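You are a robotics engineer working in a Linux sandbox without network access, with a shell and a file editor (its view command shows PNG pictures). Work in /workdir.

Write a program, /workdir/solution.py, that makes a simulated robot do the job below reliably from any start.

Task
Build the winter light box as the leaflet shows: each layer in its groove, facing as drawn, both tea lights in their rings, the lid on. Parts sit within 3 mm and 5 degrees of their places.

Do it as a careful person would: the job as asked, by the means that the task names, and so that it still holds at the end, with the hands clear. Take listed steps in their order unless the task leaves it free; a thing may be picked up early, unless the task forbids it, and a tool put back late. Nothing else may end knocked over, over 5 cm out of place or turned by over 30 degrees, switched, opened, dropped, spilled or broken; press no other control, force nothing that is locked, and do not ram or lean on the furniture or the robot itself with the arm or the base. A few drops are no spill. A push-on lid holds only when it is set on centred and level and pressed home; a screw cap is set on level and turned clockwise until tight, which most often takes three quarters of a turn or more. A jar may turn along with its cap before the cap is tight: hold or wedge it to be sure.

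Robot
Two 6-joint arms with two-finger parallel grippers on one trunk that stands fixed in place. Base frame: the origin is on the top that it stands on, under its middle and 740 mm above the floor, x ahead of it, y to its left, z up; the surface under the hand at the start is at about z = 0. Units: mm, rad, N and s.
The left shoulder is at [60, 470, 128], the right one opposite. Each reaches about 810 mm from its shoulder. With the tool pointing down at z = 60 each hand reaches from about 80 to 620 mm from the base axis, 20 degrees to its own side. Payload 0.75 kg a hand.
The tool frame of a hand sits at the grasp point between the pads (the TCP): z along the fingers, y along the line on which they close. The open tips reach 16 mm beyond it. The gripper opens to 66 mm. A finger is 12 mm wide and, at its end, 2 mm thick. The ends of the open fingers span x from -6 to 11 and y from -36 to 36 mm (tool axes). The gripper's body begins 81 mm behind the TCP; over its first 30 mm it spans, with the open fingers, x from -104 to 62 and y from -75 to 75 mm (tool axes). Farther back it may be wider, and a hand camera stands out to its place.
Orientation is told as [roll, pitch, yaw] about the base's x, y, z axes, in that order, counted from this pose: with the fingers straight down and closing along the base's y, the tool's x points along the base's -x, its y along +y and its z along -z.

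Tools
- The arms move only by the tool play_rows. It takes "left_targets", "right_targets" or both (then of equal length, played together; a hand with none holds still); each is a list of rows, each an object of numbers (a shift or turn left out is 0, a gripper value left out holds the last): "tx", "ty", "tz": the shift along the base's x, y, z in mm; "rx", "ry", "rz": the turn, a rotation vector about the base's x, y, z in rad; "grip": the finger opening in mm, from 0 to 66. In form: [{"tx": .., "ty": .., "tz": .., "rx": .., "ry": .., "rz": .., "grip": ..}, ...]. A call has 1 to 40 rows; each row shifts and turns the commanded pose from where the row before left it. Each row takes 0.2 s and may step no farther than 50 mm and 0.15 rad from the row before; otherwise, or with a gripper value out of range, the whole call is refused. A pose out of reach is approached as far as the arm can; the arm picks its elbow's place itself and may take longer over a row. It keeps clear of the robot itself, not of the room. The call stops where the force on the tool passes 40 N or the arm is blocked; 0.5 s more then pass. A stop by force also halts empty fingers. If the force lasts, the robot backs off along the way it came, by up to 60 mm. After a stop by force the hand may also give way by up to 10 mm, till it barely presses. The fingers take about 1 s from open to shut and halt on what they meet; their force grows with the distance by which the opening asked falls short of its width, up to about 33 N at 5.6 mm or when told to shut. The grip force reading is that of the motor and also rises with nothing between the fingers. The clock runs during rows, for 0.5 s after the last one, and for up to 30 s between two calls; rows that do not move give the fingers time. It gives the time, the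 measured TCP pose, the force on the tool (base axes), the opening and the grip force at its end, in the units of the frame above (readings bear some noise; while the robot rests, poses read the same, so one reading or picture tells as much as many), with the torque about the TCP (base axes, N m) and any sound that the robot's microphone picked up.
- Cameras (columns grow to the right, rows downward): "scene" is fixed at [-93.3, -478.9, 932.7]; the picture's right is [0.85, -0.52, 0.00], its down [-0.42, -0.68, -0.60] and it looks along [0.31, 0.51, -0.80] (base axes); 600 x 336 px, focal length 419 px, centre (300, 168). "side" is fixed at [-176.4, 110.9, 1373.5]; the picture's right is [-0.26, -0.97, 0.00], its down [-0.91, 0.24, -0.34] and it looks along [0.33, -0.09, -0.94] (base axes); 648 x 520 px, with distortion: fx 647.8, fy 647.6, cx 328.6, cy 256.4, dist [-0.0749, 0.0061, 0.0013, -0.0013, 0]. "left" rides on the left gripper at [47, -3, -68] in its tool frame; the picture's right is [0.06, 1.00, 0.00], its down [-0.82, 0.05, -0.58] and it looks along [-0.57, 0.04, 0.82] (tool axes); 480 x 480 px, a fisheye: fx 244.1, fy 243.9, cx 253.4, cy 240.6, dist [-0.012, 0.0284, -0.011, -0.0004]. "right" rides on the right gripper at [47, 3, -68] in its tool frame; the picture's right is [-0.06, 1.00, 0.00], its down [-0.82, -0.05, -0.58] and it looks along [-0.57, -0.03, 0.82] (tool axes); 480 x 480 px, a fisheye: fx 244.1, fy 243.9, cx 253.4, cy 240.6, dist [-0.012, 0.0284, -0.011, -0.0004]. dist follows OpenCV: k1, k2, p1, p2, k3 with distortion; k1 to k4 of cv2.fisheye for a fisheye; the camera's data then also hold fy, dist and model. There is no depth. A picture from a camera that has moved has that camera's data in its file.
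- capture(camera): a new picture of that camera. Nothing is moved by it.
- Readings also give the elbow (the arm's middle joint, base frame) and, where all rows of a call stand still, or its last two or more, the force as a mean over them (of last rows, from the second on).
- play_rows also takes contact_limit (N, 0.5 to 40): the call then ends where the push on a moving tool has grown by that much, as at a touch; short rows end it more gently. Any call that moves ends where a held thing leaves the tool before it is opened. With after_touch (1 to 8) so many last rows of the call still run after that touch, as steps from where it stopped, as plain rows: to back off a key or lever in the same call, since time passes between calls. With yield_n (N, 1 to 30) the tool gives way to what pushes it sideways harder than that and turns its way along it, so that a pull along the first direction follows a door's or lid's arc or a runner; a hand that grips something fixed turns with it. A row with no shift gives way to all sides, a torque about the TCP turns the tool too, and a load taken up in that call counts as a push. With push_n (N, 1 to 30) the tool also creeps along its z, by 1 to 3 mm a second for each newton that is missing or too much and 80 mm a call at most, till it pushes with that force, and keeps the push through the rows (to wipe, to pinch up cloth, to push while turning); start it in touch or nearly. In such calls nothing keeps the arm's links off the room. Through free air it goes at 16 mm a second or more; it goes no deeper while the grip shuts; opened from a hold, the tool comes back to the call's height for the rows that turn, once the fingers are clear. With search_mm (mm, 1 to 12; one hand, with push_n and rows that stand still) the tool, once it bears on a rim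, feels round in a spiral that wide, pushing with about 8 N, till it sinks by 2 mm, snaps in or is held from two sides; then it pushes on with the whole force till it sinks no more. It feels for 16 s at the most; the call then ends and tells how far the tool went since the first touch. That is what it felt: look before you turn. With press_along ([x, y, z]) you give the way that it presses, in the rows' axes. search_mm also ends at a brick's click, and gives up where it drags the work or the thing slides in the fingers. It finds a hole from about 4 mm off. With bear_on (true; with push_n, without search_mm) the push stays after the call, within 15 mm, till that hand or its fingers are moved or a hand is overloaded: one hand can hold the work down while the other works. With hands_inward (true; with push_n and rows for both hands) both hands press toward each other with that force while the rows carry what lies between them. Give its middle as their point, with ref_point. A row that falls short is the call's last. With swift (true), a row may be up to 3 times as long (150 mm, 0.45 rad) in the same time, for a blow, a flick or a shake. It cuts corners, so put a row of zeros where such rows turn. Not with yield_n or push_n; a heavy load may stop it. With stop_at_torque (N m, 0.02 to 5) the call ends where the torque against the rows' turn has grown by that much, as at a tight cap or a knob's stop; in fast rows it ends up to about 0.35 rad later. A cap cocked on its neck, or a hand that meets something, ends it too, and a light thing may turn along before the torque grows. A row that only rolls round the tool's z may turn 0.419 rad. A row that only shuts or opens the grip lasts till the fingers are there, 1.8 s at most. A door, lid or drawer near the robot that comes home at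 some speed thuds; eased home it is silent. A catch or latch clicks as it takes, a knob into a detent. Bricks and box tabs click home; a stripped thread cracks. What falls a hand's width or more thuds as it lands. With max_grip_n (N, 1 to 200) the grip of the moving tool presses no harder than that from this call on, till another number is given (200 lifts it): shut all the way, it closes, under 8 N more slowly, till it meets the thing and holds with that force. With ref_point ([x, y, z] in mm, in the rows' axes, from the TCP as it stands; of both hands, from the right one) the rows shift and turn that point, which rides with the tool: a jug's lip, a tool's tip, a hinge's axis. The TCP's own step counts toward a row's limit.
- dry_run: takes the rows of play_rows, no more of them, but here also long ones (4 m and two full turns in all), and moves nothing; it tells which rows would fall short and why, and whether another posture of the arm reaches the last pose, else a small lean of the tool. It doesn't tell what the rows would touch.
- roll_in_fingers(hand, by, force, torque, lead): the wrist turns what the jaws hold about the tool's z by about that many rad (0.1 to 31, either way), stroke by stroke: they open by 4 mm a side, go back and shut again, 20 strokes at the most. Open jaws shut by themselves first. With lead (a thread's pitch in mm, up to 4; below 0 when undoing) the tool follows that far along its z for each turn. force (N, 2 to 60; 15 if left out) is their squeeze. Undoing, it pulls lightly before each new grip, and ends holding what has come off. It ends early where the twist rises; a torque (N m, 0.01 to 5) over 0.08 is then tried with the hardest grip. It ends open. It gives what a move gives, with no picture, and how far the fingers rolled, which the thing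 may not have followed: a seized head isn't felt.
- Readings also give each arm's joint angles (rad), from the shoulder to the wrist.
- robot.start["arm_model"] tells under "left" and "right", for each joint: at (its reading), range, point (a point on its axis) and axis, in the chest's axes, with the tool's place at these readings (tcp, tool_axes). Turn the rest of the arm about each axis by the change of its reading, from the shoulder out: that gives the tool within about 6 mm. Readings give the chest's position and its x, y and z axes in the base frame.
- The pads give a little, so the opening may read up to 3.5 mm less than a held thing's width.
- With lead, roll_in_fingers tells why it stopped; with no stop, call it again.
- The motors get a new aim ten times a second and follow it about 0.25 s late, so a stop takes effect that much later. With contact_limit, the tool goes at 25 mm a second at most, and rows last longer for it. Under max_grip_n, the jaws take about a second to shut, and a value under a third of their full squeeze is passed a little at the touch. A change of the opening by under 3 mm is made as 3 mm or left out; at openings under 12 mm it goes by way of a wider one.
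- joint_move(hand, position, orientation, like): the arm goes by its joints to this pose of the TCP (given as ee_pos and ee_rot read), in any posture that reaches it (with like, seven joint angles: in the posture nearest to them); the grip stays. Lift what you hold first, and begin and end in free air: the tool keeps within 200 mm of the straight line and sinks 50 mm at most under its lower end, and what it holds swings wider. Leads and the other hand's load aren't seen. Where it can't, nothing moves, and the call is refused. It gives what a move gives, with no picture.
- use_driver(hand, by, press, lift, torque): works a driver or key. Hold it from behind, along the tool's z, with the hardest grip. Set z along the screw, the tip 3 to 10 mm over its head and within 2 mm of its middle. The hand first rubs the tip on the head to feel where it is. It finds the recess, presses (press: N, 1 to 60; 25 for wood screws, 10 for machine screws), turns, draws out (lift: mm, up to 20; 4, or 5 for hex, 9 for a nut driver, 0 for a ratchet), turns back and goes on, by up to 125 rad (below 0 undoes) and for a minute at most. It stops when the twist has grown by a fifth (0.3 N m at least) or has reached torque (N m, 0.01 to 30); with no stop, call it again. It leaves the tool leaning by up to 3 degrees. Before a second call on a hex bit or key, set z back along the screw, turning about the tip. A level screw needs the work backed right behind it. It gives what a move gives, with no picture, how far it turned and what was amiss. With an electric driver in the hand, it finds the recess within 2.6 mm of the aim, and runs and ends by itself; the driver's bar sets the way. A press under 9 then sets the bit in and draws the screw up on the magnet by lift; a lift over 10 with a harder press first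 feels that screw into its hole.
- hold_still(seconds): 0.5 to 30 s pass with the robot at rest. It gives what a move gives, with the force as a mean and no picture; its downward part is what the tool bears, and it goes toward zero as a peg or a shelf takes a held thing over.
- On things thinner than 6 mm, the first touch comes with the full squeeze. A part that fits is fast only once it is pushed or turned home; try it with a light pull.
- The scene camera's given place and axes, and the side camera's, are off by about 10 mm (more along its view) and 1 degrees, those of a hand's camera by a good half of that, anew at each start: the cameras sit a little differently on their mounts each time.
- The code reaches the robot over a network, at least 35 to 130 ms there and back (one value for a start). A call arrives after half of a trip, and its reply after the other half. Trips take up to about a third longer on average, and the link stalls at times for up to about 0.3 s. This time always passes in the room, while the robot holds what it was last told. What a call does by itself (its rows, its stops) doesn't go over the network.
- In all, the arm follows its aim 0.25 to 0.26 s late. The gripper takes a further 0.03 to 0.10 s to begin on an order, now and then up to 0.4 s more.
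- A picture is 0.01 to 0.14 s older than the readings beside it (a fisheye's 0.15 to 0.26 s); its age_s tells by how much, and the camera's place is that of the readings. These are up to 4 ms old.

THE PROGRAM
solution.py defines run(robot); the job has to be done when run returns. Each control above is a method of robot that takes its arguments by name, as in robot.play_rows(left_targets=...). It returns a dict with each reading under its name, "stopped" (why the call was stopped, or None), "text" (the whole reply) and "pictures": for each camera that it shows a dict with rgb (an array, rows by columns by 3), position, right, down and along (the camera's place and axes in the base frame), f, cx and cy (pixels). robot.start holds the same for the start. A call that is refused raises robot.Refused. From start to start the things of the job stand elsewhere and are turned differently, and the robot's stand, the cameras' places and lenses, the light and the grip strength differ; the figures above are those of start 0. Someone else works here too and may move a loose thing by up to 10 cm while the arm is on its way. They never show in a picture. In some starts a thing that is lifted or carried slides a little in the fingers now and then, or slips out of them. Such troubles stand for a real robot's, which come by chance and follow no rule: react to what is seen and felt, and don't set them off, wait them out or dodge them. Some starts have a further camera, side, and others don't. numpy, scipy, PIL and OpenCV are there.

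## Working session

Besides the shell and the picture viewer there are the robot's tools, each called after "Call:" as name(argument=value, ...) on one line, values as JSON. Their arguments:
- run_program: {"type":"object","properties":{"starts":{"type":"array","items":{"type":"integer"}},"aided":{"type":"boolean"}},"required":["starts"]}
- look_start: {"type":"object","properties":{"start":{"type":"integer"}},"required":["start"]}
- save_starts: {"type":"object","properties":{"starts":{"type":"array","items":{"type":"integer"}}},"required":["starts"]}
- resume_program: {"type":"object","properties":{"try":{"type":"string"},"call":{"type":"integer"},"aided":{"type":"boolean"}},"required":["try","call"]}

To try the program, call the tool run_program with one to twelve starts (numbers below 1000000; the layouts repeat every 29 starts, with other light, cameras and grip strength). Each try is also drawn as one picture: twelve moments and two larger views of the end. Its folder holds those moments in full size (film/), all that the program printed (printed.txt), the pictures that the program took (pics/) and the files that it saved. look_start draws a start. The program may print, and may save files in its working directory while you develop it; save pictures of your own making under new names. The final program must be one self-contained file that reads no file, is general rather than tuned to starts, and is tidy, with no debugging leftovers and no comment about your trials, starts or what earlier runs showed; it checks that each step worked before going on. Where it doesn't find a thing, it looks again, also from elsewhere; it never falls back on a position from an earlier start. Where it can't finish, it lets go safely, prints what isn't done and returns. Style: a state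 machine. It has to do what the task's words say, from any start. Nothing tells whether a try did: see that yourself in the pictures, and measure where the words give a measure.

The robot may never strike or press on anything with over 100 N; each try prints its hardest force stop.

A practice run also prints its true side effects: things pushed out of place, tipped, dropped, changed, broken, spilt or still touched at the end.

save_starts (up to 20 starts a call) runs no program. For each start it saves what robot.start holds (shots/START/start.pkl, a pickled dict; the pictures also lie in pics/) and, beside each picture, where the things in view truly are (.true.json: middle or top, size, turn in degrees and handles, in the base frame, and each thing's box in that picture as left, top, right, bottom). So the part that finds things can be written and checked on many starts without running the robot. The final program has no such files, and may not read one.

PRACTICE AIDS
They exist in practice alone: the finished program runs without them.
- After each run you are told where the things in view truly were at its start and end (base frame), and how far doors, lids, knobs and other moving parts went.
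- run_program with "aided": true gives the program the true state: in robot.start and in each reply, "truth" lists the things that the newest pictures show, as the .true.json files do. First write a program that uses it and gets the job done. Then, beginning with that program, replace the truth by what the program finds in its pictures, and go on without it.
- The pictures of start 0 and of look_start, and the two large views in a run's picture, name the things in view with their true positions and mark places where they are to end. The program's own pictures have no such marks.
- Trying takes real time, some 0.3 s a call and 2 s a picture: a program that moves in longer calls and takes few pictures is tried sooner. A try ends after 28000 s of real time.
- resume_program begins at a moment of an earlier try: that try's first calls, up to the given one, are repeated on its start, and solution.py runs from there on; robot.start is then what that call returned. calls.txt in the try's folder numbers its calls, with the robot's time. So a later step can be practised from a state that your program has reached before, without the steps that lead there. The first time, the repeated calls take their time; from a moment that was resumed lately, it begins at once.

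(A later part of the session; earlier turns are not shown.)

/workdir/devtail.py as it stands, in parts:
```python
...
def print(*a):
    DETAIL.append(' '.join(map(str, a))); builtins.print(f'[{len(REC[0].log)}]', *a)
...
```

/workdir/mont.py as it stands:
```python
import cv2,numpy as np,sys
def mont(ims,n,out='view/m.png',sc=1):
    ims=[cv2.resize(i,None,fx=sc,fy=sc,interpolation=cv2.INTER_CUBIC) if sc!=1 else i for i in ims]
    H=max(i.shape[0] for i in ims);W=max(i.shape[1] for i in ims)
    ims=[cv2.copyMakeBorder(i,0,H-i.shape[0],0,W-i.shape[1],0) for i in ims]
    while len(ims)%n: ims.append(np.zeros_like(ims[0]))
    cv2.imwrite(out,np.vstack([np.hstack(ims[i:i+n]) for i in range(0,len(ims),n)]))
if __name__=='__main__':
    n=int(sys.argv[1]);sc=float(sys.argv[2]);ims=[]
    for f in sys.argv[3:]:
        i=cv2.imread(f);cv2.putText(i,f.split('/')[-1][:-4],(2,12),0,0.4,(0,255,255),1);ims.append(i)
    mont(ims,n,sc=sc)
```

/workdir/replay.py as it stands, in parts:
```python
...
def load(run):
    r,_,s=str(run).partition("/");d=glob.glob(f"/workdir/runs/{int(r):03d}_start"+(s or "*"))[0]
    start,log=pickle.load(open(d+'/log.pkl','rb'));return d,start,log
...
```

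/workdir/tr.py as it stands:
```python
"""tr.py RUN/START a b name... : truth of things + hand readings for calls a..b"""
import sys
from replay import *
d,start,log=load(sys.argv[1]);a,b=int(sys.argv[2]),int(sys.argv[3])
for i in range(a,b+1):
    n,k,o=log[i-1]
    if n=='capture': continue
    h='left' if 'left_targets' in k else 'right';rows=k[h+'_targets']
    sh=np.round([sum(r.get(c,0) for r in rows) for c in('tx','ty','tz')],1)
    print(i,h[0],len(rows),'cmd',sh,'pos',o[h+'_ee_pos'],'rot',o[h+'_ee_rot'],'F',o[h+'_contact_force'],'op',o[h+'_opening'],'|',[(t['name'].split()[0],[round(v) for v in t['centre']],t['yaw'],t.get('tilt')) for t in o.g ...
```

View /workdir/view/m.png

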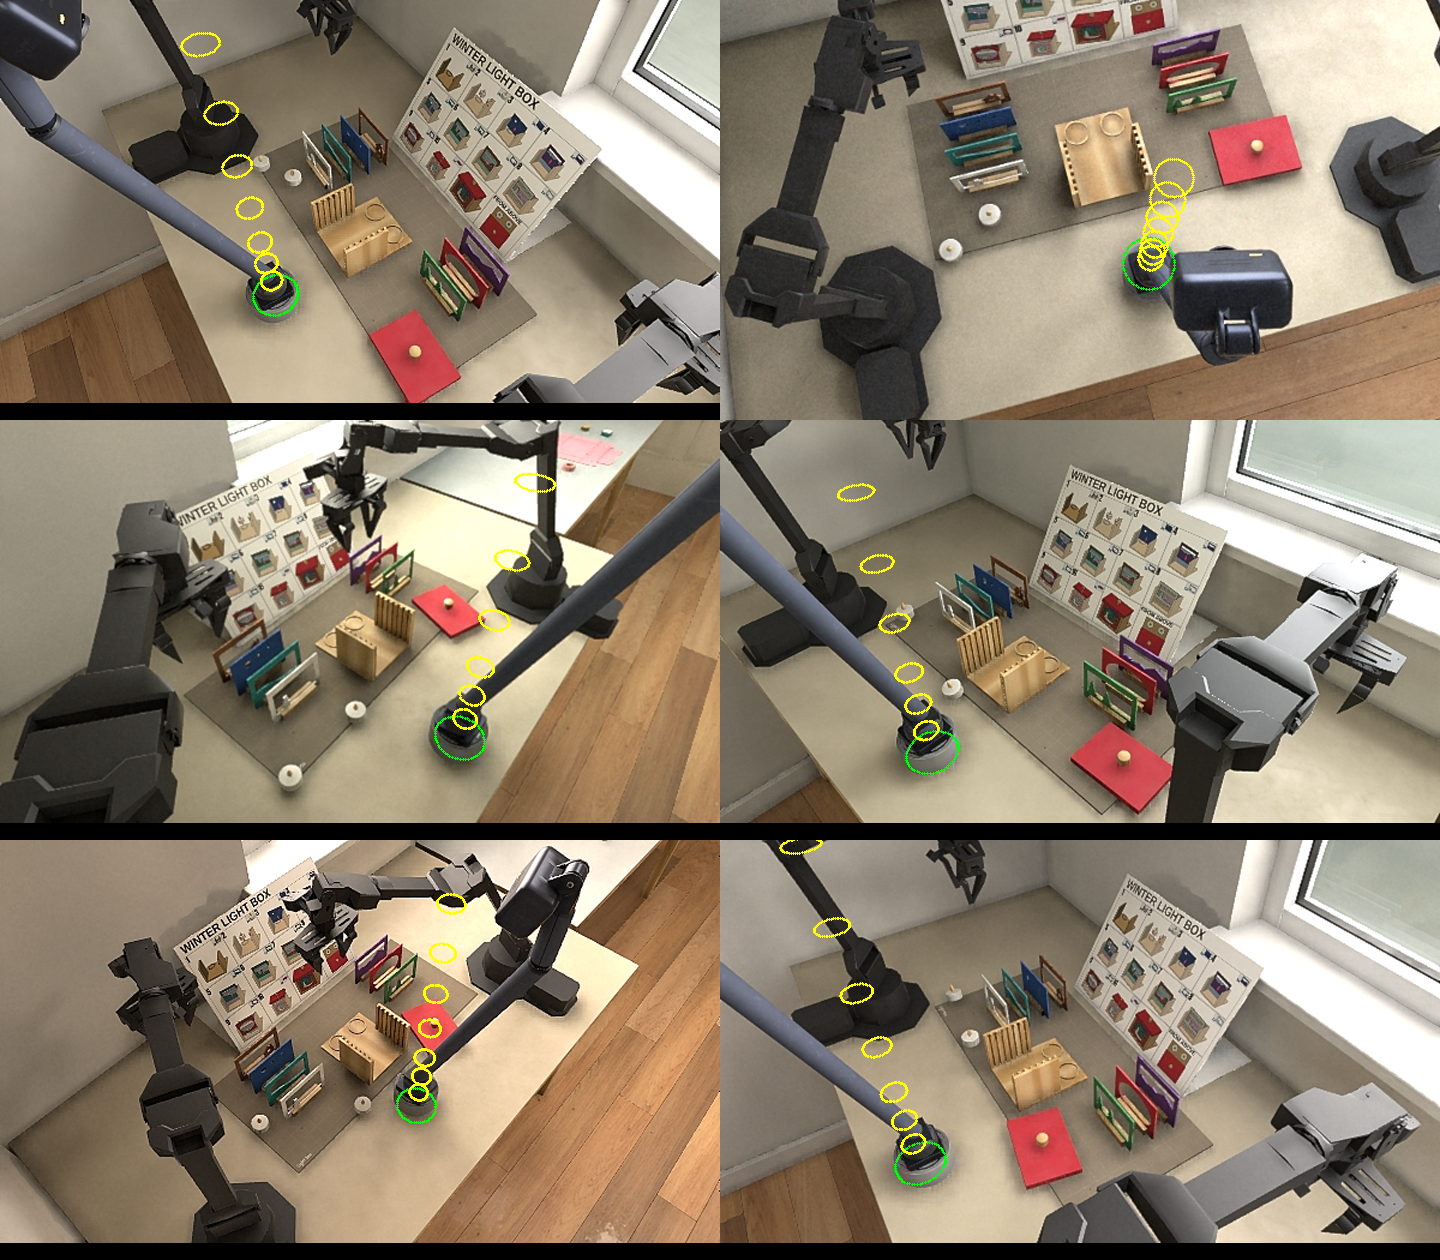

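```bash
cd /workdir && awk '/== approach blue/{p=1} /== approach purple/{p=0} p' runs/013_start7/detail.txt | cut -c1-175; python tr.py 13/7 100 158 blue grooved | cut -c1-230
```

```text
== approach blue layer call 73 t=124.8 open [46.5, 65.7]
   look#80 | l 0.9,0.4 k0.95/147 c0.84/70 p0.00/0 | c -0.1 -0.4 -0.1
   look#82 | l 0.5,0.1 k0.91/158 c0.79/52 p0.00/0 | c -0.0 -0.6 -0.2
   plan left cost 7.0 seat [ 7.  0. 60.] tool z [ 0.01 -0.47 -0.88] x [-0.02  0.88 -0.47]
== grasp blue layer call 85 t=150.5 open [31.4, 65.7]
   look#88 | l 0.7,0.2 k0.96/158 c0.83/286 p0.91/111 | c 0.0 -0.3 -0.0 dp 0.2 2.2 1.8 0.7 -0.2 -0.1
== carry blue layer call 88 t=155.8 open [1.7, 65.7]
   look#91 | l 1.7,0.2 k0.98/110 c0.89/362 p0.97/114 | c 0.2 0.7 0.0 dp 0.1 -2.4 -0.1 -1.3 -0.0 0.0
   look#95 | l 1.0,0.1 k0.97/104 c0.90/407 p0.92/115 | r 0.8,0.2 k0.75/65 c0.84/369 p0.92/154 | c 0.1 1.4 0.0 dp 0.0 -0.6 -2.5 0.8 -0.1 -0.0
== align blue layer call 95 t=170.4 open [1.7, 65.7]
   look#98 | l 0.5,0.1 k0.98/103 c0.92/402 p0.89/116 | r 0.4,0.1 k0.73/64 c0.86/369 p0.90/150 | c 0.1 1.5 0.0 dp 0.0 -0.2 -0.1 -0.1 -0.2 0.0
      stage z 100.8 miss [-0.3  0.7 -3.2] [-0.4  0.7 -3.7] [-0.2  0.5 -3.4] OK
== insert blue layer call 98 t=172.8 open [1.7, 65.7]
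   look#101 | l 0.4,0.1 k0.97/102 c0.89/409 p0.90/120 | r 0.6,0.1 k0.69/64 c0.82/366 p0.91/151 | c 0.1 1.5 0.0 dp 0.1 0.3 0.1 0.1 -0.2 -0.0
      stage z 91.8 miss [-0.4  0.   1. ] [-0.7  0.   1.1] [-0.7  0.1  1.1] OK
   look#104 | l 0.4,0.1 k0.94/96 c0.89/413 p0.87/122 | r 0.8,0.1 k0.76/63 c0.86/352 p0.85/135 | c 0.1 3.1 0.4 dp 0.3 0.1 -0.3 0.2 -0.4 0.1
      stage z 81.2 miss [-0.3 -0.3 -1. ] [-0.4 -0.3 -0.9] [-0.2 -0.2 -0.9] OK
   look#107 | l 0.6,0.1 k0.99/87 c0.92/409 p0.83/95 | r 0.3,0.1 k0.76/62 c0.86/343 p0.61/108 | c -0.0 4.9 0.4 dp 0.1 2.9 0.4 1.5 -0.3 -0.2
      stage z 63.0 miss [ 0.   4.2 -0.7] [-0.9  4.3 -4.4] [-0.4  2.3 -2.6] 
   look#110 | l 0.7,0.1 k0.97/89 c0.89/412 p0.94/88 | r 0.2,0.0 k0.79/61 c0.89/338 p0.67/106 | c 0.4 3.1 0.3 dp 0.0 -0.0 -0.0 -0.0 -0.2 -0.2
      stage z 63.0 miss [-0.2  3.5 -2.2] [-0.2  3.5 -3.6] [-0.1  2.8 -2.9] 
   look#113 | l 0.3,0.1 k0.98/90 c0.89/415 p0.92/90 | r 1.1,0.1 k0.73/62 c0.88/329 p0.55/108 | c 0.4 0.0 0.2 dp 0.1 0.0 0.1 0.0 -0.3 -0.2
      stage z 63.0 miss [-0.2  3.4 -0.7] [ 0.3  3.4 -0.9] [-0.1  3.3 -0.8] 
   look#116 | l 0.8,0.1 k0.97/95 c0.89/420 p0.91/95 | r 0.3,0.0 k0.71/63 c0.87/337 p0.64/115 | c 0.4 -4.6 -0.2 dp 0.0 -0.4 1.6 -1.0 -0.1 -0.2
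      stage z 63.0 miss [-0.4  2.1  2. ] [0.2 2.2 5.1] [-0.1  3.7  3.5] 
Setback in INSERT: the blue layer has snagged
== recover blue layer call 116 t=189.1 open [1.7, 65.7]
== align blue layer call 117 t=192.0 open [1.7, 65.7]
   look#120 | l 0.6,0.1 k1.00/107 c0.88/402 p0.87/114 | r 0.3,0.1 k0.68/65 c0.84/362 p0.90/157 | c 0.4 -6.0 -0.2 dp 0.1 -2.7 -1.5 -0.7 -0.2 0.0
      stage z 100.8 miss [-1.2 -1.8 -2.5] [-0.2 -1.8 -1.1] [-0.6 -1.1 -1.8] 
   look#123 | l 0.5,0.0 k0.97/107 c0.88/400 p0.90/115 | r 0.2,0.0 k0.71/65 c0.87/371 p0.87/158 | c 0.4 -6.0 -0.2 dp 0.1 -0.1 -0.1 0.0 -0.1 0.0
      stage z 100.8 miss [ 0.7 -0.1 -0.2] [ 0.7 -0.1  0.1] [ 0.3  0.1 -0.1] OK
== insert blue layer call 123 t=196.4 open [1.7, 65.7]
   look#126 | l 0.7,0.1 k0.97/105 c0.88/409 p0.88/117 | r 0.3,0.0 k0.68/66 c0.84/365 p0.92/154 | c 0.3 -6.0 -0.2 dp 0.0 0.1 -0.1 0.1 -0.1 0.0
      stage z 91.8 miss [ 0.  -1.6  2. ] [-0.7 -1.6  2. ] [-0.5 -1.6  2. ] 
   look#129 | l 0.4,0.1 k0.98/102 c0.87/409 p0.85/116 | r 0.9,0.2 k0.76/66 c0.83/361 p0.94/147 | c 0.4 -5.9 -0.2 dp 0.1 -0.1 -0.4 0.1 -0.2 0.1
      stage z 91.8 miss [ 0.2  0.2 -1.3] [ 0.1  0.2 -1.5] [ 0.2  0.1 -1.4] OK
   look#132 | l 0.5,0.1 k0.96/101 c0.89/416 p0.86/117 | r 0.2,0.0 k0.77/64 c0.84/353 p0.91/140 | c 0.6 -5.3 -0.1 dp 0.2 0.4 -0.0 0.3 -0.3 0.0
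      stage z 81.2 miss [ 0.6 -0.1  0.4] [ 0.3 -0.1  0.4] [ 0.4 -0.1  0.4] OK
   look#135 | l 0.5,0.1 k0.98/90 c0.88/414 p0.91/90 | r 0.3,0.1 k0.73/64 c0.88/339 p0.57/106 | c 0.6 -4.5 0.1 dp -0.0 2.8 0.7 1.3 -0.2 -0.2
      stage z 63.0 miss [0.6 4.3 0.7] [-0.4  4.4 -2.5] [ 0.5  2.6 -0.9] 
   look#138 | l 0.8,0.1 k0.98/91 c0.91/407 p0.93/89 | r 0.1,0.0 k0.80/65 c0.88/327 p0.59/107 | c 0.5 -7.0 0.3 dp 0.1 -0.1 -0.2 -0.0 -0.3 -0.2
      stage z 63.0 miss [-0.2  3.4 -1.4] [-0.   3.4 -2.8] [ 0.1  2.7 -2.1] 
   look#141 | l 1.1,0.2 k0.97/94 c0.88/417 p0.89/90 | r 1.0,0.1 k0.80/65 c0.91/329 p0.54/107 | c 0.6 -9.1 0.1 dp 0.1 -0.1 -0.1 -0.1 -0.3 -0.2
      stage z 63.0 miss [-0.2  3.1 -0.9] [-0.2  3.1 -1.2] [-0.2  3.  -1. ] 
   look#144 | l 1.0,0.1 k0.96/93 c0.88/417 p0.90/90 | r 0.1,0.1 k0.73/66 c0.89/324 p0.59/116 | c 0.1 -12.6 0.1 dp 0.1 -0.2 -0.0 -0.1 -0.3 -0.2
      stage z 63.0 miss [-0.1  2.8  0.5] [0.1 2.8 1.4] [-0.4  3.2  1. ] 
   look#147 | l 0.5,0.1 k0.97/76 c0.84/377 p0.00/0 | r 0.3,0.0 k0.67/91 c0.91/293 p0.00/0 | c -0.0 -17.4 -0.0
      stage z 31.0 miss [-0.1  2.   2.4] [-0.3  2.   3.8] [-0.3  2.7  3.1] 
   look#150 | l 0.8,0.2 k0.97/70 c0.84/370 p0.00/0 | r 0.3,0.1 k0.74/93 c0.85/292 p0.00/0 | c 0.0 -18.3 0.0
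      stage z 31.0 miss [ 0.2  2.  -1.9] [-0.1  2.  -2.3] [ 0.4  1.8 -2.1] 
   look#153 | l 1.0,0.1 k0.97/71 c0.84/368 p0.00/0 | r 0.1,0.0 k0.74/93 c0.83/287 p0.00/0 | c 0.2 -19.4 0.0
      stage z 31.0 miss [ 0.1  2.  -1.1] [-0.1  2.  -1.9] [-0.1  1.6 -1.5] OK
   look#156 | l 0.7,0.1 k0.92/53 c0.74/291 p0.00/0 | r 0.3,0.0 k0.58/118 c0.87/290 p0.00/0 | c 1.0 -21.1 0.2
      stage z 3.0 miss [-0.6  1.7 -0.4] [ 0.3  1.7 -0.7] [-0.2  1.6 -0.5] OK
== release blue layer call 156 t=225.9 open [1.7, 65.7]
== check blue layer call 159 t=231.8 open [7.6, 65.7]
   look#161 | l 0.8,0.1 k0.99/74 c0.85/389 p0.99/79 | r 0.5,0.1 k0.74/119 c0.84/291 p0.87/60 | c 1.0 -21.4 0.2 dp 0.0 0.2 0.6 0.2 0.2 0.2
   SITS blue layer True [-0.1  0.5  0.6  0.2  0.2  0.3]
102 l 7 cmd [ -0.8  -4.  -18.2] pos [281.9, 102.3, 196.6] rot [-0.037, -0.581, -1.515] F [1.1, 0.1, 3.0] op 1.7 | [('blue', [282, 84, 141], -90.0, 3), ('grooved', [275, 82, 57], -90.0, 0)]
105 l 9 cmd [  1.3  -7.3 -14.5] pos [281.1, 98.0, 177.1] rot [-0.032, -0.524, -1.517] F [-3.2, 5.3, -1.2] op 1.7 | [('blue', [282, 83, 121], -90.0, 0), ('grooved', [275, 83, 57], -90.0, 0)]
108 l 5 cmd [1.1 3.3 4.6] pos [282.2, 97.3, 176.5] rot [-0.033, -0.541, -1.51] F [5.8, -7.9, 1.2] op 1.7 | [('blue', [282, 81, 121], -89.0, 1), ('grooved', [275, 81, 57], -90.0, 0)]
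111 l 4 cmd [-0.8 -6.6  8.3] pos [281.8, 95.1, 178.5] rot [-0.028, -0.55, -1.512] F [1.2, 1.7, -5.5] op 1.7 | [('blue', [282, 79, 123], -89.0, 1), ('grooved', [275, 78, 57], -90.0, 0)]
114 l 4 cmd [-0.  -4.2 -6.5] pos [281.9, 90.9, 180.9] rot [-0.028, -0.557, -1.517] F [-5.0, 9.3, -1.2] op 1.7 | [('blue', [282, 74, 126], -90.0, 2), ('grooved', [275, 73, 57], -90.0, 0)]
117 l 7 cmd [-2.1  2.7 54. ] pos [280.1, 89.4, 227.6] rot [-0.033, -0.563, -1.523] F [0.2, -1.0, -5.4] op 1.7 | [('blue', [281, 73, 172], -90.0, 2), ('grooved', [275, 72, 57], -90.0, 0)]
118 l 7 cmd [  2.2   4.7 -17.3] pos [280.9, 92.2, 214.6] rot [-0.033, -0.604, -1.519] F [4.6, -8.6, 2.3] op 1.7 | [('blue', [282, 73, 160], -90.0, 4), ('grooved', [275, 72, 57], -90.0, 0)]
121 l 4 cmd [ 3.3 -1.8 -0.2] pos [281.7, 93.4, 216.5] rot [-0.023, -0.595, -1.532] F [-3.8, 3.9, -1.9] op 1.7 | [('blue', [283, 75, 161], -90.0, 4), ('grooved', [275, 72, 57], -90.0, 0)]
124 l 6 cmd [ -1.5   2.5 -13.9] pos [281.5, 92.9, 209.8] rot [-0.026, -0.595, -1.534] F [-0.2, -0.8, 4.6] op 1.7 | [('blue', [282, 74, 155], -90.0, 4), ('grooved', [275, 72, 57], -90.0, 0)]
127 l 3 cmd [-0.3  2.5  4.6] pos [282.5, 94.8, 206.5] rot [-0.033, -0.597, -1.525] F [5.4, -7.5, 2.2] op 1.7 | [('blue', [283, 76, 151], -90.0, 4), ('grooved', [275, 72, 57], -90.0, 0)]
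130 l 6 cmd [ -1.6  -3.4 -16.9] pos [282.6, 93.8, 198.0] rot [-0.03, -0.585, -1.525] F [2.0, -0.7, 4.0] op 1.7 | [('blue', [283, 76, 143], -90.0, 3), ('grooved', [275, 73, 57], -90.0, 0)]
133 l 10 cmd [  1.4  -8.4 -13.4] pos [282.9, 89.3, 178.3] rot [-0.036, -0.529, -1.52] F [-5.2, 7.9, -3.3] op 1.7 | [('blue', [283, 74, 122], -90.0, 0), ('grooved', [276, 74, 57], -90.0, 0)]
136 l 5 cmd [-3.6  1.3  2.3] pos [282.3, 87.5, 177.5] rot [-0.035, -0.543, -1.508] F [6.4, -6.7, 0.6] op 1.7 | [('blue', [282, 71, 121], -89.0, 1), ('grooved', [275, 71, 57], -90.0, 0)]
139 l 4 cmd [ 1.5 -5.1  7.4] pos [281.9, 85.7, 178.4] rot [-0.031, -0.55, -1.513] F [1.1, 1.8, -4.6] op 1.7 | [('blue', [282, 69, 123], -90.0, 1), ('grooved', [275, 69, 57], -90.0, 0)]
142 l 4 cmd [-0.2 -3.5 -6.4] pos [281.2, 83.0, 180.1] rot [-0.026, -0.557, -1.515] F [-4.5, 7.9, -2.1] op 1.7 | [('blue', [282, 66, 125], -90.0, 2), ('grooved', [275, 66, 57], -90.0, 0)]
145 l 15 cmd [ -0.1  -1.2 -38.2] pos [282.3, 78.3, 150.1] rot [-0.03, -0.558, -1.513] F [0.6, 0.4, 4.2] op 1.7 | [('blue', [282, 61, 95], -90.0, 2), ('grooved', [275, 61, 57], -90.0, 0)]
148 l 4 cmd [ 2.  -5.7  1.9] pos [283.5, 76.3, 145.2] rot [-0.036, -0.544, -1.511] F [-4.7, 9.8, -1.3] op 1.7 | [('blue', [282, 60, 90], -90.0, 1), ('grooved', [275, 60, 57], -90.0, 0)]
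151 l 4 cmd [-0.5 -1.5  8.9] pos [282.6, 74.9, 145.8] rot [-0.03, -0.543, -1.513] F [-0.2, 4.0, -4.6] op 1.7 | [('blue', [282, 59, 90], -90.0, 1), ('grooved', [275, 59, 57], -90.0, 0)]
154 l 13 cmd [  2.4   3.4 -39.8] pos [284.4, 74.0, 118.6] rot [-0.031, -0.546, -1.498] F [1.7, -2.5, 3.1] op 1.7 | [('blue', [283, 57, 63], -89.0, 1), ('grooved', [276, 57, 57], -90.0, 0)]
157 l 3 cmd [0 0 0] pos [283.7, 74.6, 118.0] rot [-0.035, -0.543, -1.498] F [0.1, -0.3, 1.5] op 7.6 | [('blue', [283, 57, 60], -89.0, 0), ('grooved', [276, 57, 57], -90.0, 0)]
158 l 8 cmd [-0.2 -3.3 26.4] pos [283.0, 73.5, 131.9] rot [-0.035, -0.543, -1.503] F [0.2, 1.1, -4.9] op 7.6 | [('blue', [283, 57, 60], -89.0, 0), ('grooved', [276, 57, 57], -90.0, 0)]
```

```bash
cd /workdir && awk '/== carry right tea/{p=1} /== approach blue/{p=0} p' runs/013_start4/detail.txt | cut -c1-175 | head -75; python tr.py 13/4 68 100 "tea light" grooved | cut -c1-250
```

```text
== carry right tea light call 50 t=88.2 open [33.7, 65.9]
   look#53 | l 0.5,0.2 k0.99/73 c0.85/400 p0.69/94 | c -0.3 0.5 -0.1 dp -0.2 0.3 -0.6 -0.3 0.1 0.0
   look#55 | l 0.8,0.1 k0.68/19 c0.84/248 p0.67/94 | c -0.2 0.7 -0.1 dp 0.2 -0.0 -0.2 -0.1 -0.1 -0.1
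== align right tea light call 55 t=99.0 open [33.7, 65.9]
   look#57 | l 0.7,0.0 k0.12/3 c0.75/196 p0.79/101 | c -0.4 1.1 -0.1 dp 0.4 0.6 0.5 0.8 -0.6 0.2
      stage z 7.5 miss [-0.4  1.4 -1.6] 
   look#59 | l 0.5,0.1 k0.12/3 c0.80/196 p0.67/95 | c -0.2 1.4 -0.0 dp 0.4 -0.2 -0.6 -0.2 -0.1 -0.1
      stage z 7.5 miss [-2.  -1.9 -3.3] 
   look#61 | l 0.5,0.1 k0.16/5 c0.78/204 p0.81/94 | c -0.3 1.5 -0.0 dp 0.2 0.7 0.7 0.8 -0.4 0.2
      stage z 7.5 miss [ 0.9  0.7 -0.3] 
   look#63 | l 0.3,0.1 k0.20/5 c0.81/216 p0.67/97 | c -0.4 1.4 0.0 dp 0.3 -0.2 -0.6 -0.3 -0.2 -0.0
      stage z 7.5 miss [ 0.2 -0.7  0.2] 
   look#65 | l 0.4,0.1 k0.12/5 c0.77/198 p0.68/96 | c -0.4 1.3 -0.0 dp 0.2 -0.0 -0.2 -0.2 0.0 -0.1
      stage z 7.5 miss [ 1.   1.9 -1.4] 
   look#67 | l 0.6,0.1 k0.12/4 c0.79/214 p0.68/96 | c -0.4 1.4 -0.0 dp 0.2 0.3 0.2 0.2 -0.0 0.1
      stage z 7.5 miss [-0.7  0.9 -0.1] 
   look#69 | l 0.3,0.0 k0.12/3 c0.84/224 p0.70/97 | c -0.4 1.6 0.0 dp 0.2 0.0 -0.1 -0.1 -0.1 -0.0
      stage z 7.5 miss [-1.6 -1.3  1. ] 
   look#71 | l 0.2,0.1 k0.16/4 c0.80/214 p0.74/96 | c -0.4 1.4 -0.0 dp 0.1 0.2 0.2 0.1 0.0 0.1
      stage z 7.5 miss [ 0.1 -0.1  0.1] OK
== insert right tea light call 71 t=114.7 open [33.7, 65.9]
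   look#73 | l 0.2,0.0 k0.16/4 c0.77/176 p0.85/101 | c -0.4 1.9 0.1 dp 0.4 0.6 0.5 0.7 -0.6 0.2
      stage z 0.3 miss [1.2 0.7 3.1] 
   look#75 | l 0.7,0.1 k0.12/3 c0.76/177 p0.70/77 | c -0.3 1.9 0.0 dp 0.5 -0.6 -0.8 -0.7 -0.3 -0.1
      stage z 0.3 miss [-0.6 -1.7 -1.6] OK
== release right tea light call 75 t=118.6 open [33.7, 65.9]
== check right tea light call 78 t=124.5 open [46.6, 65.9]
   look#79 | l 0.9,0.1 k0.92/25 c0.86/366 p0.92/83 | c -0.5 1.0 -0.0 dp 1.0 -2.3 -2.7 -0.6 -1.5 0.0
   SITS right tea light False [ -1.6  -0.6  -2.7  -1.5  -0.9 -74.9]
   look#81 | l 0.2,0.1 k0.93/43 c0.87/423 p0.91/69 | c -0.6 0.8 -0.1 dp 1.3 -2.8 -3.3 -2.2 -1.6 0.0
   SITS right tea light False [ -2.   -0.8  -3.3  -2.9   0.1 -74.9]
Setback in CHECK: the right tea light does not sit right
== recover right tea light call 81 t=126.5 open [46.6, 65.9]
   SITS right tea light False [ -2.   -0.8  -3.3  -2.9   0.1 -74.9]
== approach right tea light call 82 t=129.0 open [46.6, 65.9]
   look#87 | r 7.6,0.1 k0.98/96 c0.80/186 p0.96/85 | c -0.1 0.2 0.1 dp -1.1 2.8 0.2 3.8 1.6 0.0
   SITS right tea light False [ -0.1   1.4  -3.4   1.4  -0.9 -75.1]
   look#89 | r 0.5,0.1 k0.97/59 c0.79/125 p0.83/93 | c -0.1 0.1 0.2 dp -0.1 1.1 0.2 3.1 0.1 0.0
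   SITS right tea light False [  0.8   1.8  -3.1   4.2  -2.9 -75.1]
   plan right cost 8.3 seat [ 54. -34.  14.] tool z [ 0. -0. -1.] x [-0.22 -0.97  0.  ]
== grasp right tea light call 93 t=155.6 open [46.6, 54.0]
   look#96 | r 0.6,0.2 k0.96/56 c0.84/148 p0.59/93 | c 0.0 3.1 -5.4 dp 1.7 -2.0 3.0 -3.4 -0.7 0.0
== carry right tea light call 96 t=159.2 open [46.6, 33.7]
   look#99 | r 0.9,0.1 k0.95/105 c0.93/217 p0.66/93 | c -0.1 3.7 -5.5 dp -0.3 -0.3 0.3 -1.3 1.6 -0.2
   look#104 | r 0.6,0.1 k0.95/64 c0.82/123 p0.71/89 | l 2.2,0.2 k0.65/79 c0.90/305 p0.67/67 | c 0.2 3.0 -5.5 dp -0.2 -1.0 1.4 -1.9 1.9 -0.2
== align right tea light call 104 t=173.8 open [65.5, 33.7]
   look#107 | r 0.6,0.1 k0.97/61 c0.87/109 p0.70/91 | l 0.3,0.0 k0.65/80 c0.86/275 p0.75/65 | c 0.3 2.9 -5.5 dp 0.3 -0.1 -0.3 -1.2 0.1 0.3
      stage z 7.5 miss [1.8 2.1 0.8] 
   look#110 | r 0.9,0.1 k1.00/55 c0.81/114 p0.78/92 | l 0.6,0.1 k0.67/84 c0.88/263 p0.75/69 | c 0.2 2.9 -5.5 dp -0.7 -0.5 0.0 -1.9 2.1 -0.3
      stage z 7.5 miss [-1.3 -0.7 -1.3] 
   look#113 | r 0.3,0.1 k0.96/57 c0.81/110 p0.74/93 | l 0.4,0.0 k0.64/83 c0.90/262 p0.75/64 | c 0.2 2.8 -5.5 dp 0.1 -0.1 -0.0 -0.9 0.7 0.2
      stage z 7.5 miss [ 1.   0.5 -0.3] 
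   look#116 | r 0.7,0.1 k0.95/58 c0.82/112 p0.74/92 | l 0.3,0.0 k0.67/84 c0.87/268 p0.72/67 | c 0.2 2.9 -5.5 dp -0.7 -0.5 0.0 -1.9 2.2 -0.3
      stage z 7.5 miss [-1.5 -0.1 -0. ] 
   look#119 | r 0.7,0.1 k0.98/58 c0.83/107 p0.68/95 | l 0.8,0.1 k0.69/84 c0.85/274 p0.82/65 | c 0.3 2.8 -5.5 dp -0.7 -0.5 0.0 -1.7 2.1 -0.3
      stage z 7.5 miss [ 1.3 -0.3  0.8] 
   look#122 | r 0.3,0.1 k1.00/59 c0.80/112 p0.78/91 | l 0.2,0.0 k0.64/84 c0.87/275 p0.70/70 | c 0.2 2.9 -5.5 dp 0.4 -0.1 -0.0 -1.0 0.1 0.3
      stage z 7.5 miss [ 0.9 -0.3  0.2] 
   look#125 | r 0.2,0.0 k0.92/60 c0.82/113 p0.78/92 | l 0.1,0.0 k0.62/84 c0.86/273 p0.71/65 | c 0.2 2.8 -5.5 dp -0.7 -0.6 0.1 -2.0 2.1 -0.3
      stage z 7.5 miss [-1.6 -1.3 -0.7] 
   look#128 | r 0.2,0.1 k0.97/61 c0.86/111 p0.77/91 | l 0.1,0.0 k0.63/81 c0.86/275 p0.73/62 | c 0.3 2.8 -5.5 dp 0.2 0.0 0.0 -0.7 0.6 0.1
      stage z 7.5 miss [1.5 0.7 0.9] 
   look#131 | r 0.5,0.1 k0.98/59 c0.81/115 p0.79/92 | l 0.1,0.0 k0.61/82 c0.86/272 p0.75/68 | c 0.2 2.8 -5.6 dp -0.7 -0.5 0.1 -1.8 2.0 -0.3
      stage z 7.5 miss [-1.2 -0.9 -0.5] 
   look#134 | r 0.2,0.0 k0.97/61 c0.82/110 p0.76/94 | l 0.1,0.0 k0.63/82 c0.83/276 p0.74/62 | c 0.3 2.8 -5.5 dp 0.1 0.1 -0.0 -0.7 0.5 0.5
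      stage z 7.5 miss [1.4 1.2 0.9] 
   look#137 | r 0.7,0.0 k0.96/57 c0.80/114 p0.76/91 | l 0.4,0.0 k0.63/82 c0.86/274 p0.72/65 | c 0.3 2.8 -5.5 dp -0.7 -0.5 0.0 -1.6 2.1 -0.3
      stage z 7.5 miss [-1.2 -1.   0.2] 
   look#140 | r 0.7,0.1 k0.95/60 c0.77/111 p0.75/95 | l 0.1,0.0 k0.63/82 c0.88/276 p0.77/65 | c 0.3 2.8 -5.5 dp 0.3 0.0 -0.0 -0.9 0.2 0.4
      stage z 7.5 miss [1.7 1.2 1.7] 
Setback in ALIGN: the right tea light does not line up
== recover right tea light call 140 t=206.0 open [65.5, 33.7]
== align right tea light call 141 t=208.2 open [65.5, 33.7]
   look#144 | r 0.8,0.1 k0.93/60 c0.80/114 p0.74/91 | l 0.1,0.0 k0.63/82 c0.87/270 p0.77/65 | c 0.2 2.8 -5.5 dp -0.7 -0.5 0.0 -1.5 2.0 -0.4
      stage z 7.5 miss [-1.6 -1.   0.1] 
68 l 3 cmd [-0.6 -2.5 -7.7] pos [220.4, -9.8, 49.0] rot [0.017, -0.023, -2.381] F [-3.6, 12.5, -0.8] op 33.7 | [('battery', [229, 64, 33], 60.0, 0), ('battery', [227, -3, 42], -70.0, 0), ('grooved', [175, 30, 57], -90.0, 0)]
70 l 3 cmd [ 1.8 -1.  -0.9] pos [222.1, -11.5, 48.1] rot [0.024, -0.019, -2.384] F [-3.7, 13.4, -0.6] op 33.7 | [('battery', [229, 64, 33], 60.0, 0), ('battery', [229, -4, 41], -70.0, 0), ('grooved', [175, 30, 57], -90.0, 0)]
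72 l 5 cmd [  1.3   3.7 -11.1] pos [222.4, -12.0, 43.1] rot [0.028, -0.021, -2.384] F [0.5, -2.1, 3.6] op 33.7 | [('battery', [229, 64, 33], 60.0, 0), ('battery', [229, -5, 36], -70.0, 0), ('grooved', [175, 30, 57], -90.0, 0)]
74 l 4 cmd [ 1.8 -1.8  0.7] pos [220.8, -10.6, 39.5] rot [0.012, -0.028, -2.386] F [-4.2, 11.4, 0.5] op 33.7 | [('battery', [229, 64, 33], 60.0, 0), ('battery', [228, -4, 33], -70.0, 1), ('grooved', [175, 30, 57], -90.0, 0)]
76 l 3 cmd [0 0 0] pos [220.7, -10.8, 39.2] rot [0.01, -0.03, -2.388] F [-4.8, 11.2, -0.9] op 46.6 | [('battery', [229, 64, 33], 60.0, 0), ('battery', [228, -4, 33], -70.0, 0), ('grooved', [175, 30, 57], -90.0, 0)]
77 l 8 cmd [ 0.3 -0.9 25.9] pos [220.9, -10.4, 51.6] rot [0.005, -0.026, -2.391] F [0.0, -0.2, -5.2] op 46.6 | [('battery', [229, 64, 33], 60.0, 0), ('battery', [228, -4, 33], -70.0, 0), ('grooved', [175, 30, 57], -90.0, 0)]
78 l 6 cmd [-0.6  1.5 31.6] pos [220.7, -10.1, 82.1] rot [0.003, -0.026, -2.393] F [-1.3, 0.5, -6.0] op 46.6 | [('battery', [229, 64, 33], 60.0, 0), ('battery', [228, -4, 33], -70.0, 0), ('grooved', [175, 30, 57], -90.0, 0)]
80 l 5 cmd [-0.6  1.2 25. ] pos [220.5, -10.0, 107.8] rot [0.004, -0.028, -2.392] F [0.5, 0.4, -5.0] op 46.6 | [('battery', [229, 64, 33], 60.0, 0), ('battery', [228, -4, 33], -70.0, 0), ('grooved', [175, 30, 57], -90.0, 0)]
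82 l 7 cmd [-1.5  2.4 45.4] pos [220.6, -9.9, 153.0] rot [0.004, -0.028, -2.392] F [0.2, -0.4, -5.5] op 46.6 | [('battery', [229, 64, 33], 60.0, 0), ('battery', [228, -4, 33], -70.0, 0), ('grooved', [175, 30, 57], -90.0, 0)]
83 l 28 cmd [ 78.2 444.   99. ] pos [302.3, 431.3, 272.3] rot [-0.019, -0.035, -0.07] F [7.1, -1.6, 5.4] op 46.6 | [('battery', [229, 64, 33], 60.0, 0), ('battery', [228, -4, 33], -70.0, 0)]
84 r 24 cmd [ -41.6  421.9 -139.3] pos [237.2, -15.5, 122.1] rot [-0.033, 0.113, 0.978] F [-4.2, -14.2, -3.0] op 65.9 | [('battery', [229, 64, 33], 60.0, 0), ('battery', [228, -4, 33], -70.0, 0), ('grooved', [175, 30, 57], -90.0, 0)]
85 r 5 cmd [ -0.3  -2.  -53.7] pos [237.3, -14.4, 72.7] rot [-0.035, 0.109, 0.981] F [0.9, 1.5, 3.7] op 65.9 | [('battery', [229, 64, 33], 60.0, 0), ('battery', [228, -4, 33], -70.0, 0), ('grooved', [175, 30, 57], -90.0, 0)]
86 r 3 cmd [0 0 0] pos [237.0, -14.9, 72.3] rot [-0.037, 0.111, 0.981] F [-0.1, 0.8, 3.3] op 54.0 | [('battery', [229, 64, 33], 60.0, 0), ('battery', [228, -4, 33], -70.0, 0), ('grooved', [175, 30, 57], -90.0, 0)]
88 r 5 cmd [  5.    4.1 -14.3] pos [241.4, -12.1, 46.9] rot [-0.059, 0.042, 0.991] F [5.1, 12.3, -1.6] op 54.0 | [('battery', [229, 64, 33], 60.0, 0), ('battery', [228, -4, 33], -70.0, 0), ('grooved', [175, 30, 57], -90.0, 0)]
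90 r 8 cmd [  0.4  -0.1 -14.3] pos [242.8, -13.6, 31.1] rot [-0.089, 0.004, 0.984] F [5.9, 13.2, -1.9] op 54.0 | [('battery', [229, 64, 33], 60.0, 0), ('battery', [228, -4, 33], -70.0, 0), ('grooved', [175, 30, 57], -90.0, 0)]
91 r 3 cmd [-0.8  2.5  4.3] pos [242.6, -14.2, 31.8] rot [-0.092, 0.004, 0.983] F [3.3, 3.9, -5.6] op 54.0 | [('battery', [229, 64, 33], 60.0, 0), ('battery', [228, -4, 33], -70.0, 0), ('grooved', [175, 30, 57], -90.0, 0)]
92 r 3 cmd [-0.8  3.3  2.3] pos [241.6, -10.7, 33.7] rot [-0.092, -0.014, 0.99] F [4.1, 6.1, -4.4] op 54.0 | [('battery', [227, 65, 33], 60.0, 0), ('battery', [226, -3, 33], -71.0, 0), ('grooved', [174, 31, 57], -91.0, 0)]
93 r 4 cmd [  2.1  -5.  -11.9] pos [241.1, -11.8, 34.1] rot [-0.094, -0.005, 0.989] F [-1.3, -7.6, -0.1] op 54.0 | [('battery', [227, 64, 33], 60.0, 0), ('battery', [226, -3, 33], -71.0, 0), ('grooved', [173, 31, 57], -91.0, 0)]
94 r 3 cmd [0 0 0] pos [240.9, -12.1, 35.4] rot [-0.092, -0.002, 0.989] F [-2.4, -9.3, 1.3] op 33.7 | [('battery', [232, 64, 33], 55.0, 0), ('battery', [226, -5, 33], -74.0, 2), ('grooved', [175, 35, 57], -95.0, 0)]
95 r 7 cmd [-1.1  0.5 57.1] pos [240.0, -13.6, 78.3] rot [-0.094, 0.003, 0.981] F [1.2, 1.5, -5.5] op 33.7 | [('battery', [232, 62, 33], 54.0, 0), ('battery', [226, -6, 76], -74.0, 2), ('grooved', [175, 33, 57], -96.0, 0)]
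97 r 5 cmd [-0.8 -2.2 50.1] pos [239.6, -13.4, 128.5] rot [-0.094, 0.005, 0.981] F [0.2, 0.8, -5.4] op 33.7 | [('battery', [232, 62, 33], 54.0, 0), ('battery', [225, -7, 127], -74.0, 2), ('grooved', [175, 33, 57], -96.0, 0)]
98 r 4 cmd [-0.6 -0.3 12.4] pos [236.5, -11.9, 139.3] rot [-0.061, 0.014, 1.15] F [-0.7, 0.9, -5.3] op 33.7 | [('battery', [232, 62, 33], 54.0, 0), ('battery', [223, -6, 138], -64.0, 1), ('grooved', [175, 33, 57], -96.0, 0)]
100 r 11 cmd [  2.9  -2.  -95.3] pos [239.9, -12.4, 62.7] rot [-0.061, 0.014, 1.157] F [0.3, 1.0, 3.2] op 33.7 | [('battery', [232, 62, 33], 54.0, 0), ('battery', [226, -6, 61], -64.0, 1), ('grooved', [175, 33, 57], -96.0, 0)]
```

```bash
cd /workdir && grep -H "== carry .* light" runs/013*/detail.txt | awk '{print $1,$3,$(NF-1),$NF}' | uniq | head -40; python - <<'EOF'
import json,glob,collections
C=collections.defaultdict(collections.Counter)
for f in glob.glob('shots/*/pics/*.true.json'):
    d=json.load(open(f)); d=d if isinstance(d,list) else d.get('things',d)
    for t in d: C[t['name']][tuple(t['size'])]+=1
for k,v in C.items(): print(k,dict(v))
EOF
python replay.py 13/4 own show=50,79,87,107 > /dev/null
```

```text
runs/013_start1/detail.txt:== left [35.8, 66.0]
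runs/013_start1/detail.txt:== right [35.8, 66.0]
runs/013_start11/detail.txt:== left [35.4, 65.8]
runs/013_start11/detail.txt:== left [47.3, 35.6]
runs/013_start11/detail.txt:== right [66.0, 35.4]
runs/013_start11/detail.txt:== right [66.0, 35.1]
runs/013_start13/detail.txt:== left [65.9, 35.5]
runs/013_start13/detail.txt:== left [65.9, 35.7]
runs/013_start13/detail.txt:== right [65.9, 35.7]
runs/013_start2/detail.txt:== left [35.6, 65.9]
runs/013_start2/detail.txt:== right [35.4, 65.9]
runs/013_start21/detail.txt:== left [35.6, 65.9]
runs/013_start21/detail.txt:== right [35.6, 65.9]
runs/013_start3/detail.txt:== left [35.8, 65.8]
runs/013_start3/detail.txt:== right [35.8, 65.8]
runs/013_start4/detail.txt:== left [35.1, 65.9]
runs/013_start4/detail.txt:== right [33.7, 65.9]
runs/013_start4/detail.txt:== right [46.6, 33.7]
runs/013_start6/detail.txt:== left [35.9, 65.6]
runs/013_start6/detail.txt:== right [46.9, 35.9]
runs/013_start7/detail.txt:== left [35.6, 65.7]
runs/013_start7/detail.txt:== right [35.6, 65.7]
runs/013_start9/detail.txt:== left [35.8, 66.0]
runs/013_start9/detail.txt:== right [35.9, 66.0]
red oval layer {(126.0, 3.0, 92.0): 160}
white snowman layer {(126.0, 3.0, 92.0): 160}
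brown cottage layer {(126.0, 3.0, 92.0): 160}
green fir layer {(126.0, 3.0, 92.0): 160}
teal hill layer {(126.0, 3.0, 92.0): 160}
purple mountain layer {(126.0, 3.0, 92.0): 160}
blue sky layer {(126.0, 3.0, 92.0): 160}
battery tea light {(38.0, 38.0, 37.0): 320}
red case lid {(148.0, 104.0, 36.0): 160}
grooved case {(140.0, 160.0, 101.0): 152}
beige project board {(660.0, 300.0, 22.0): 148}
light box leaflet {(420.0, 193.0, 265.0): 136}
```

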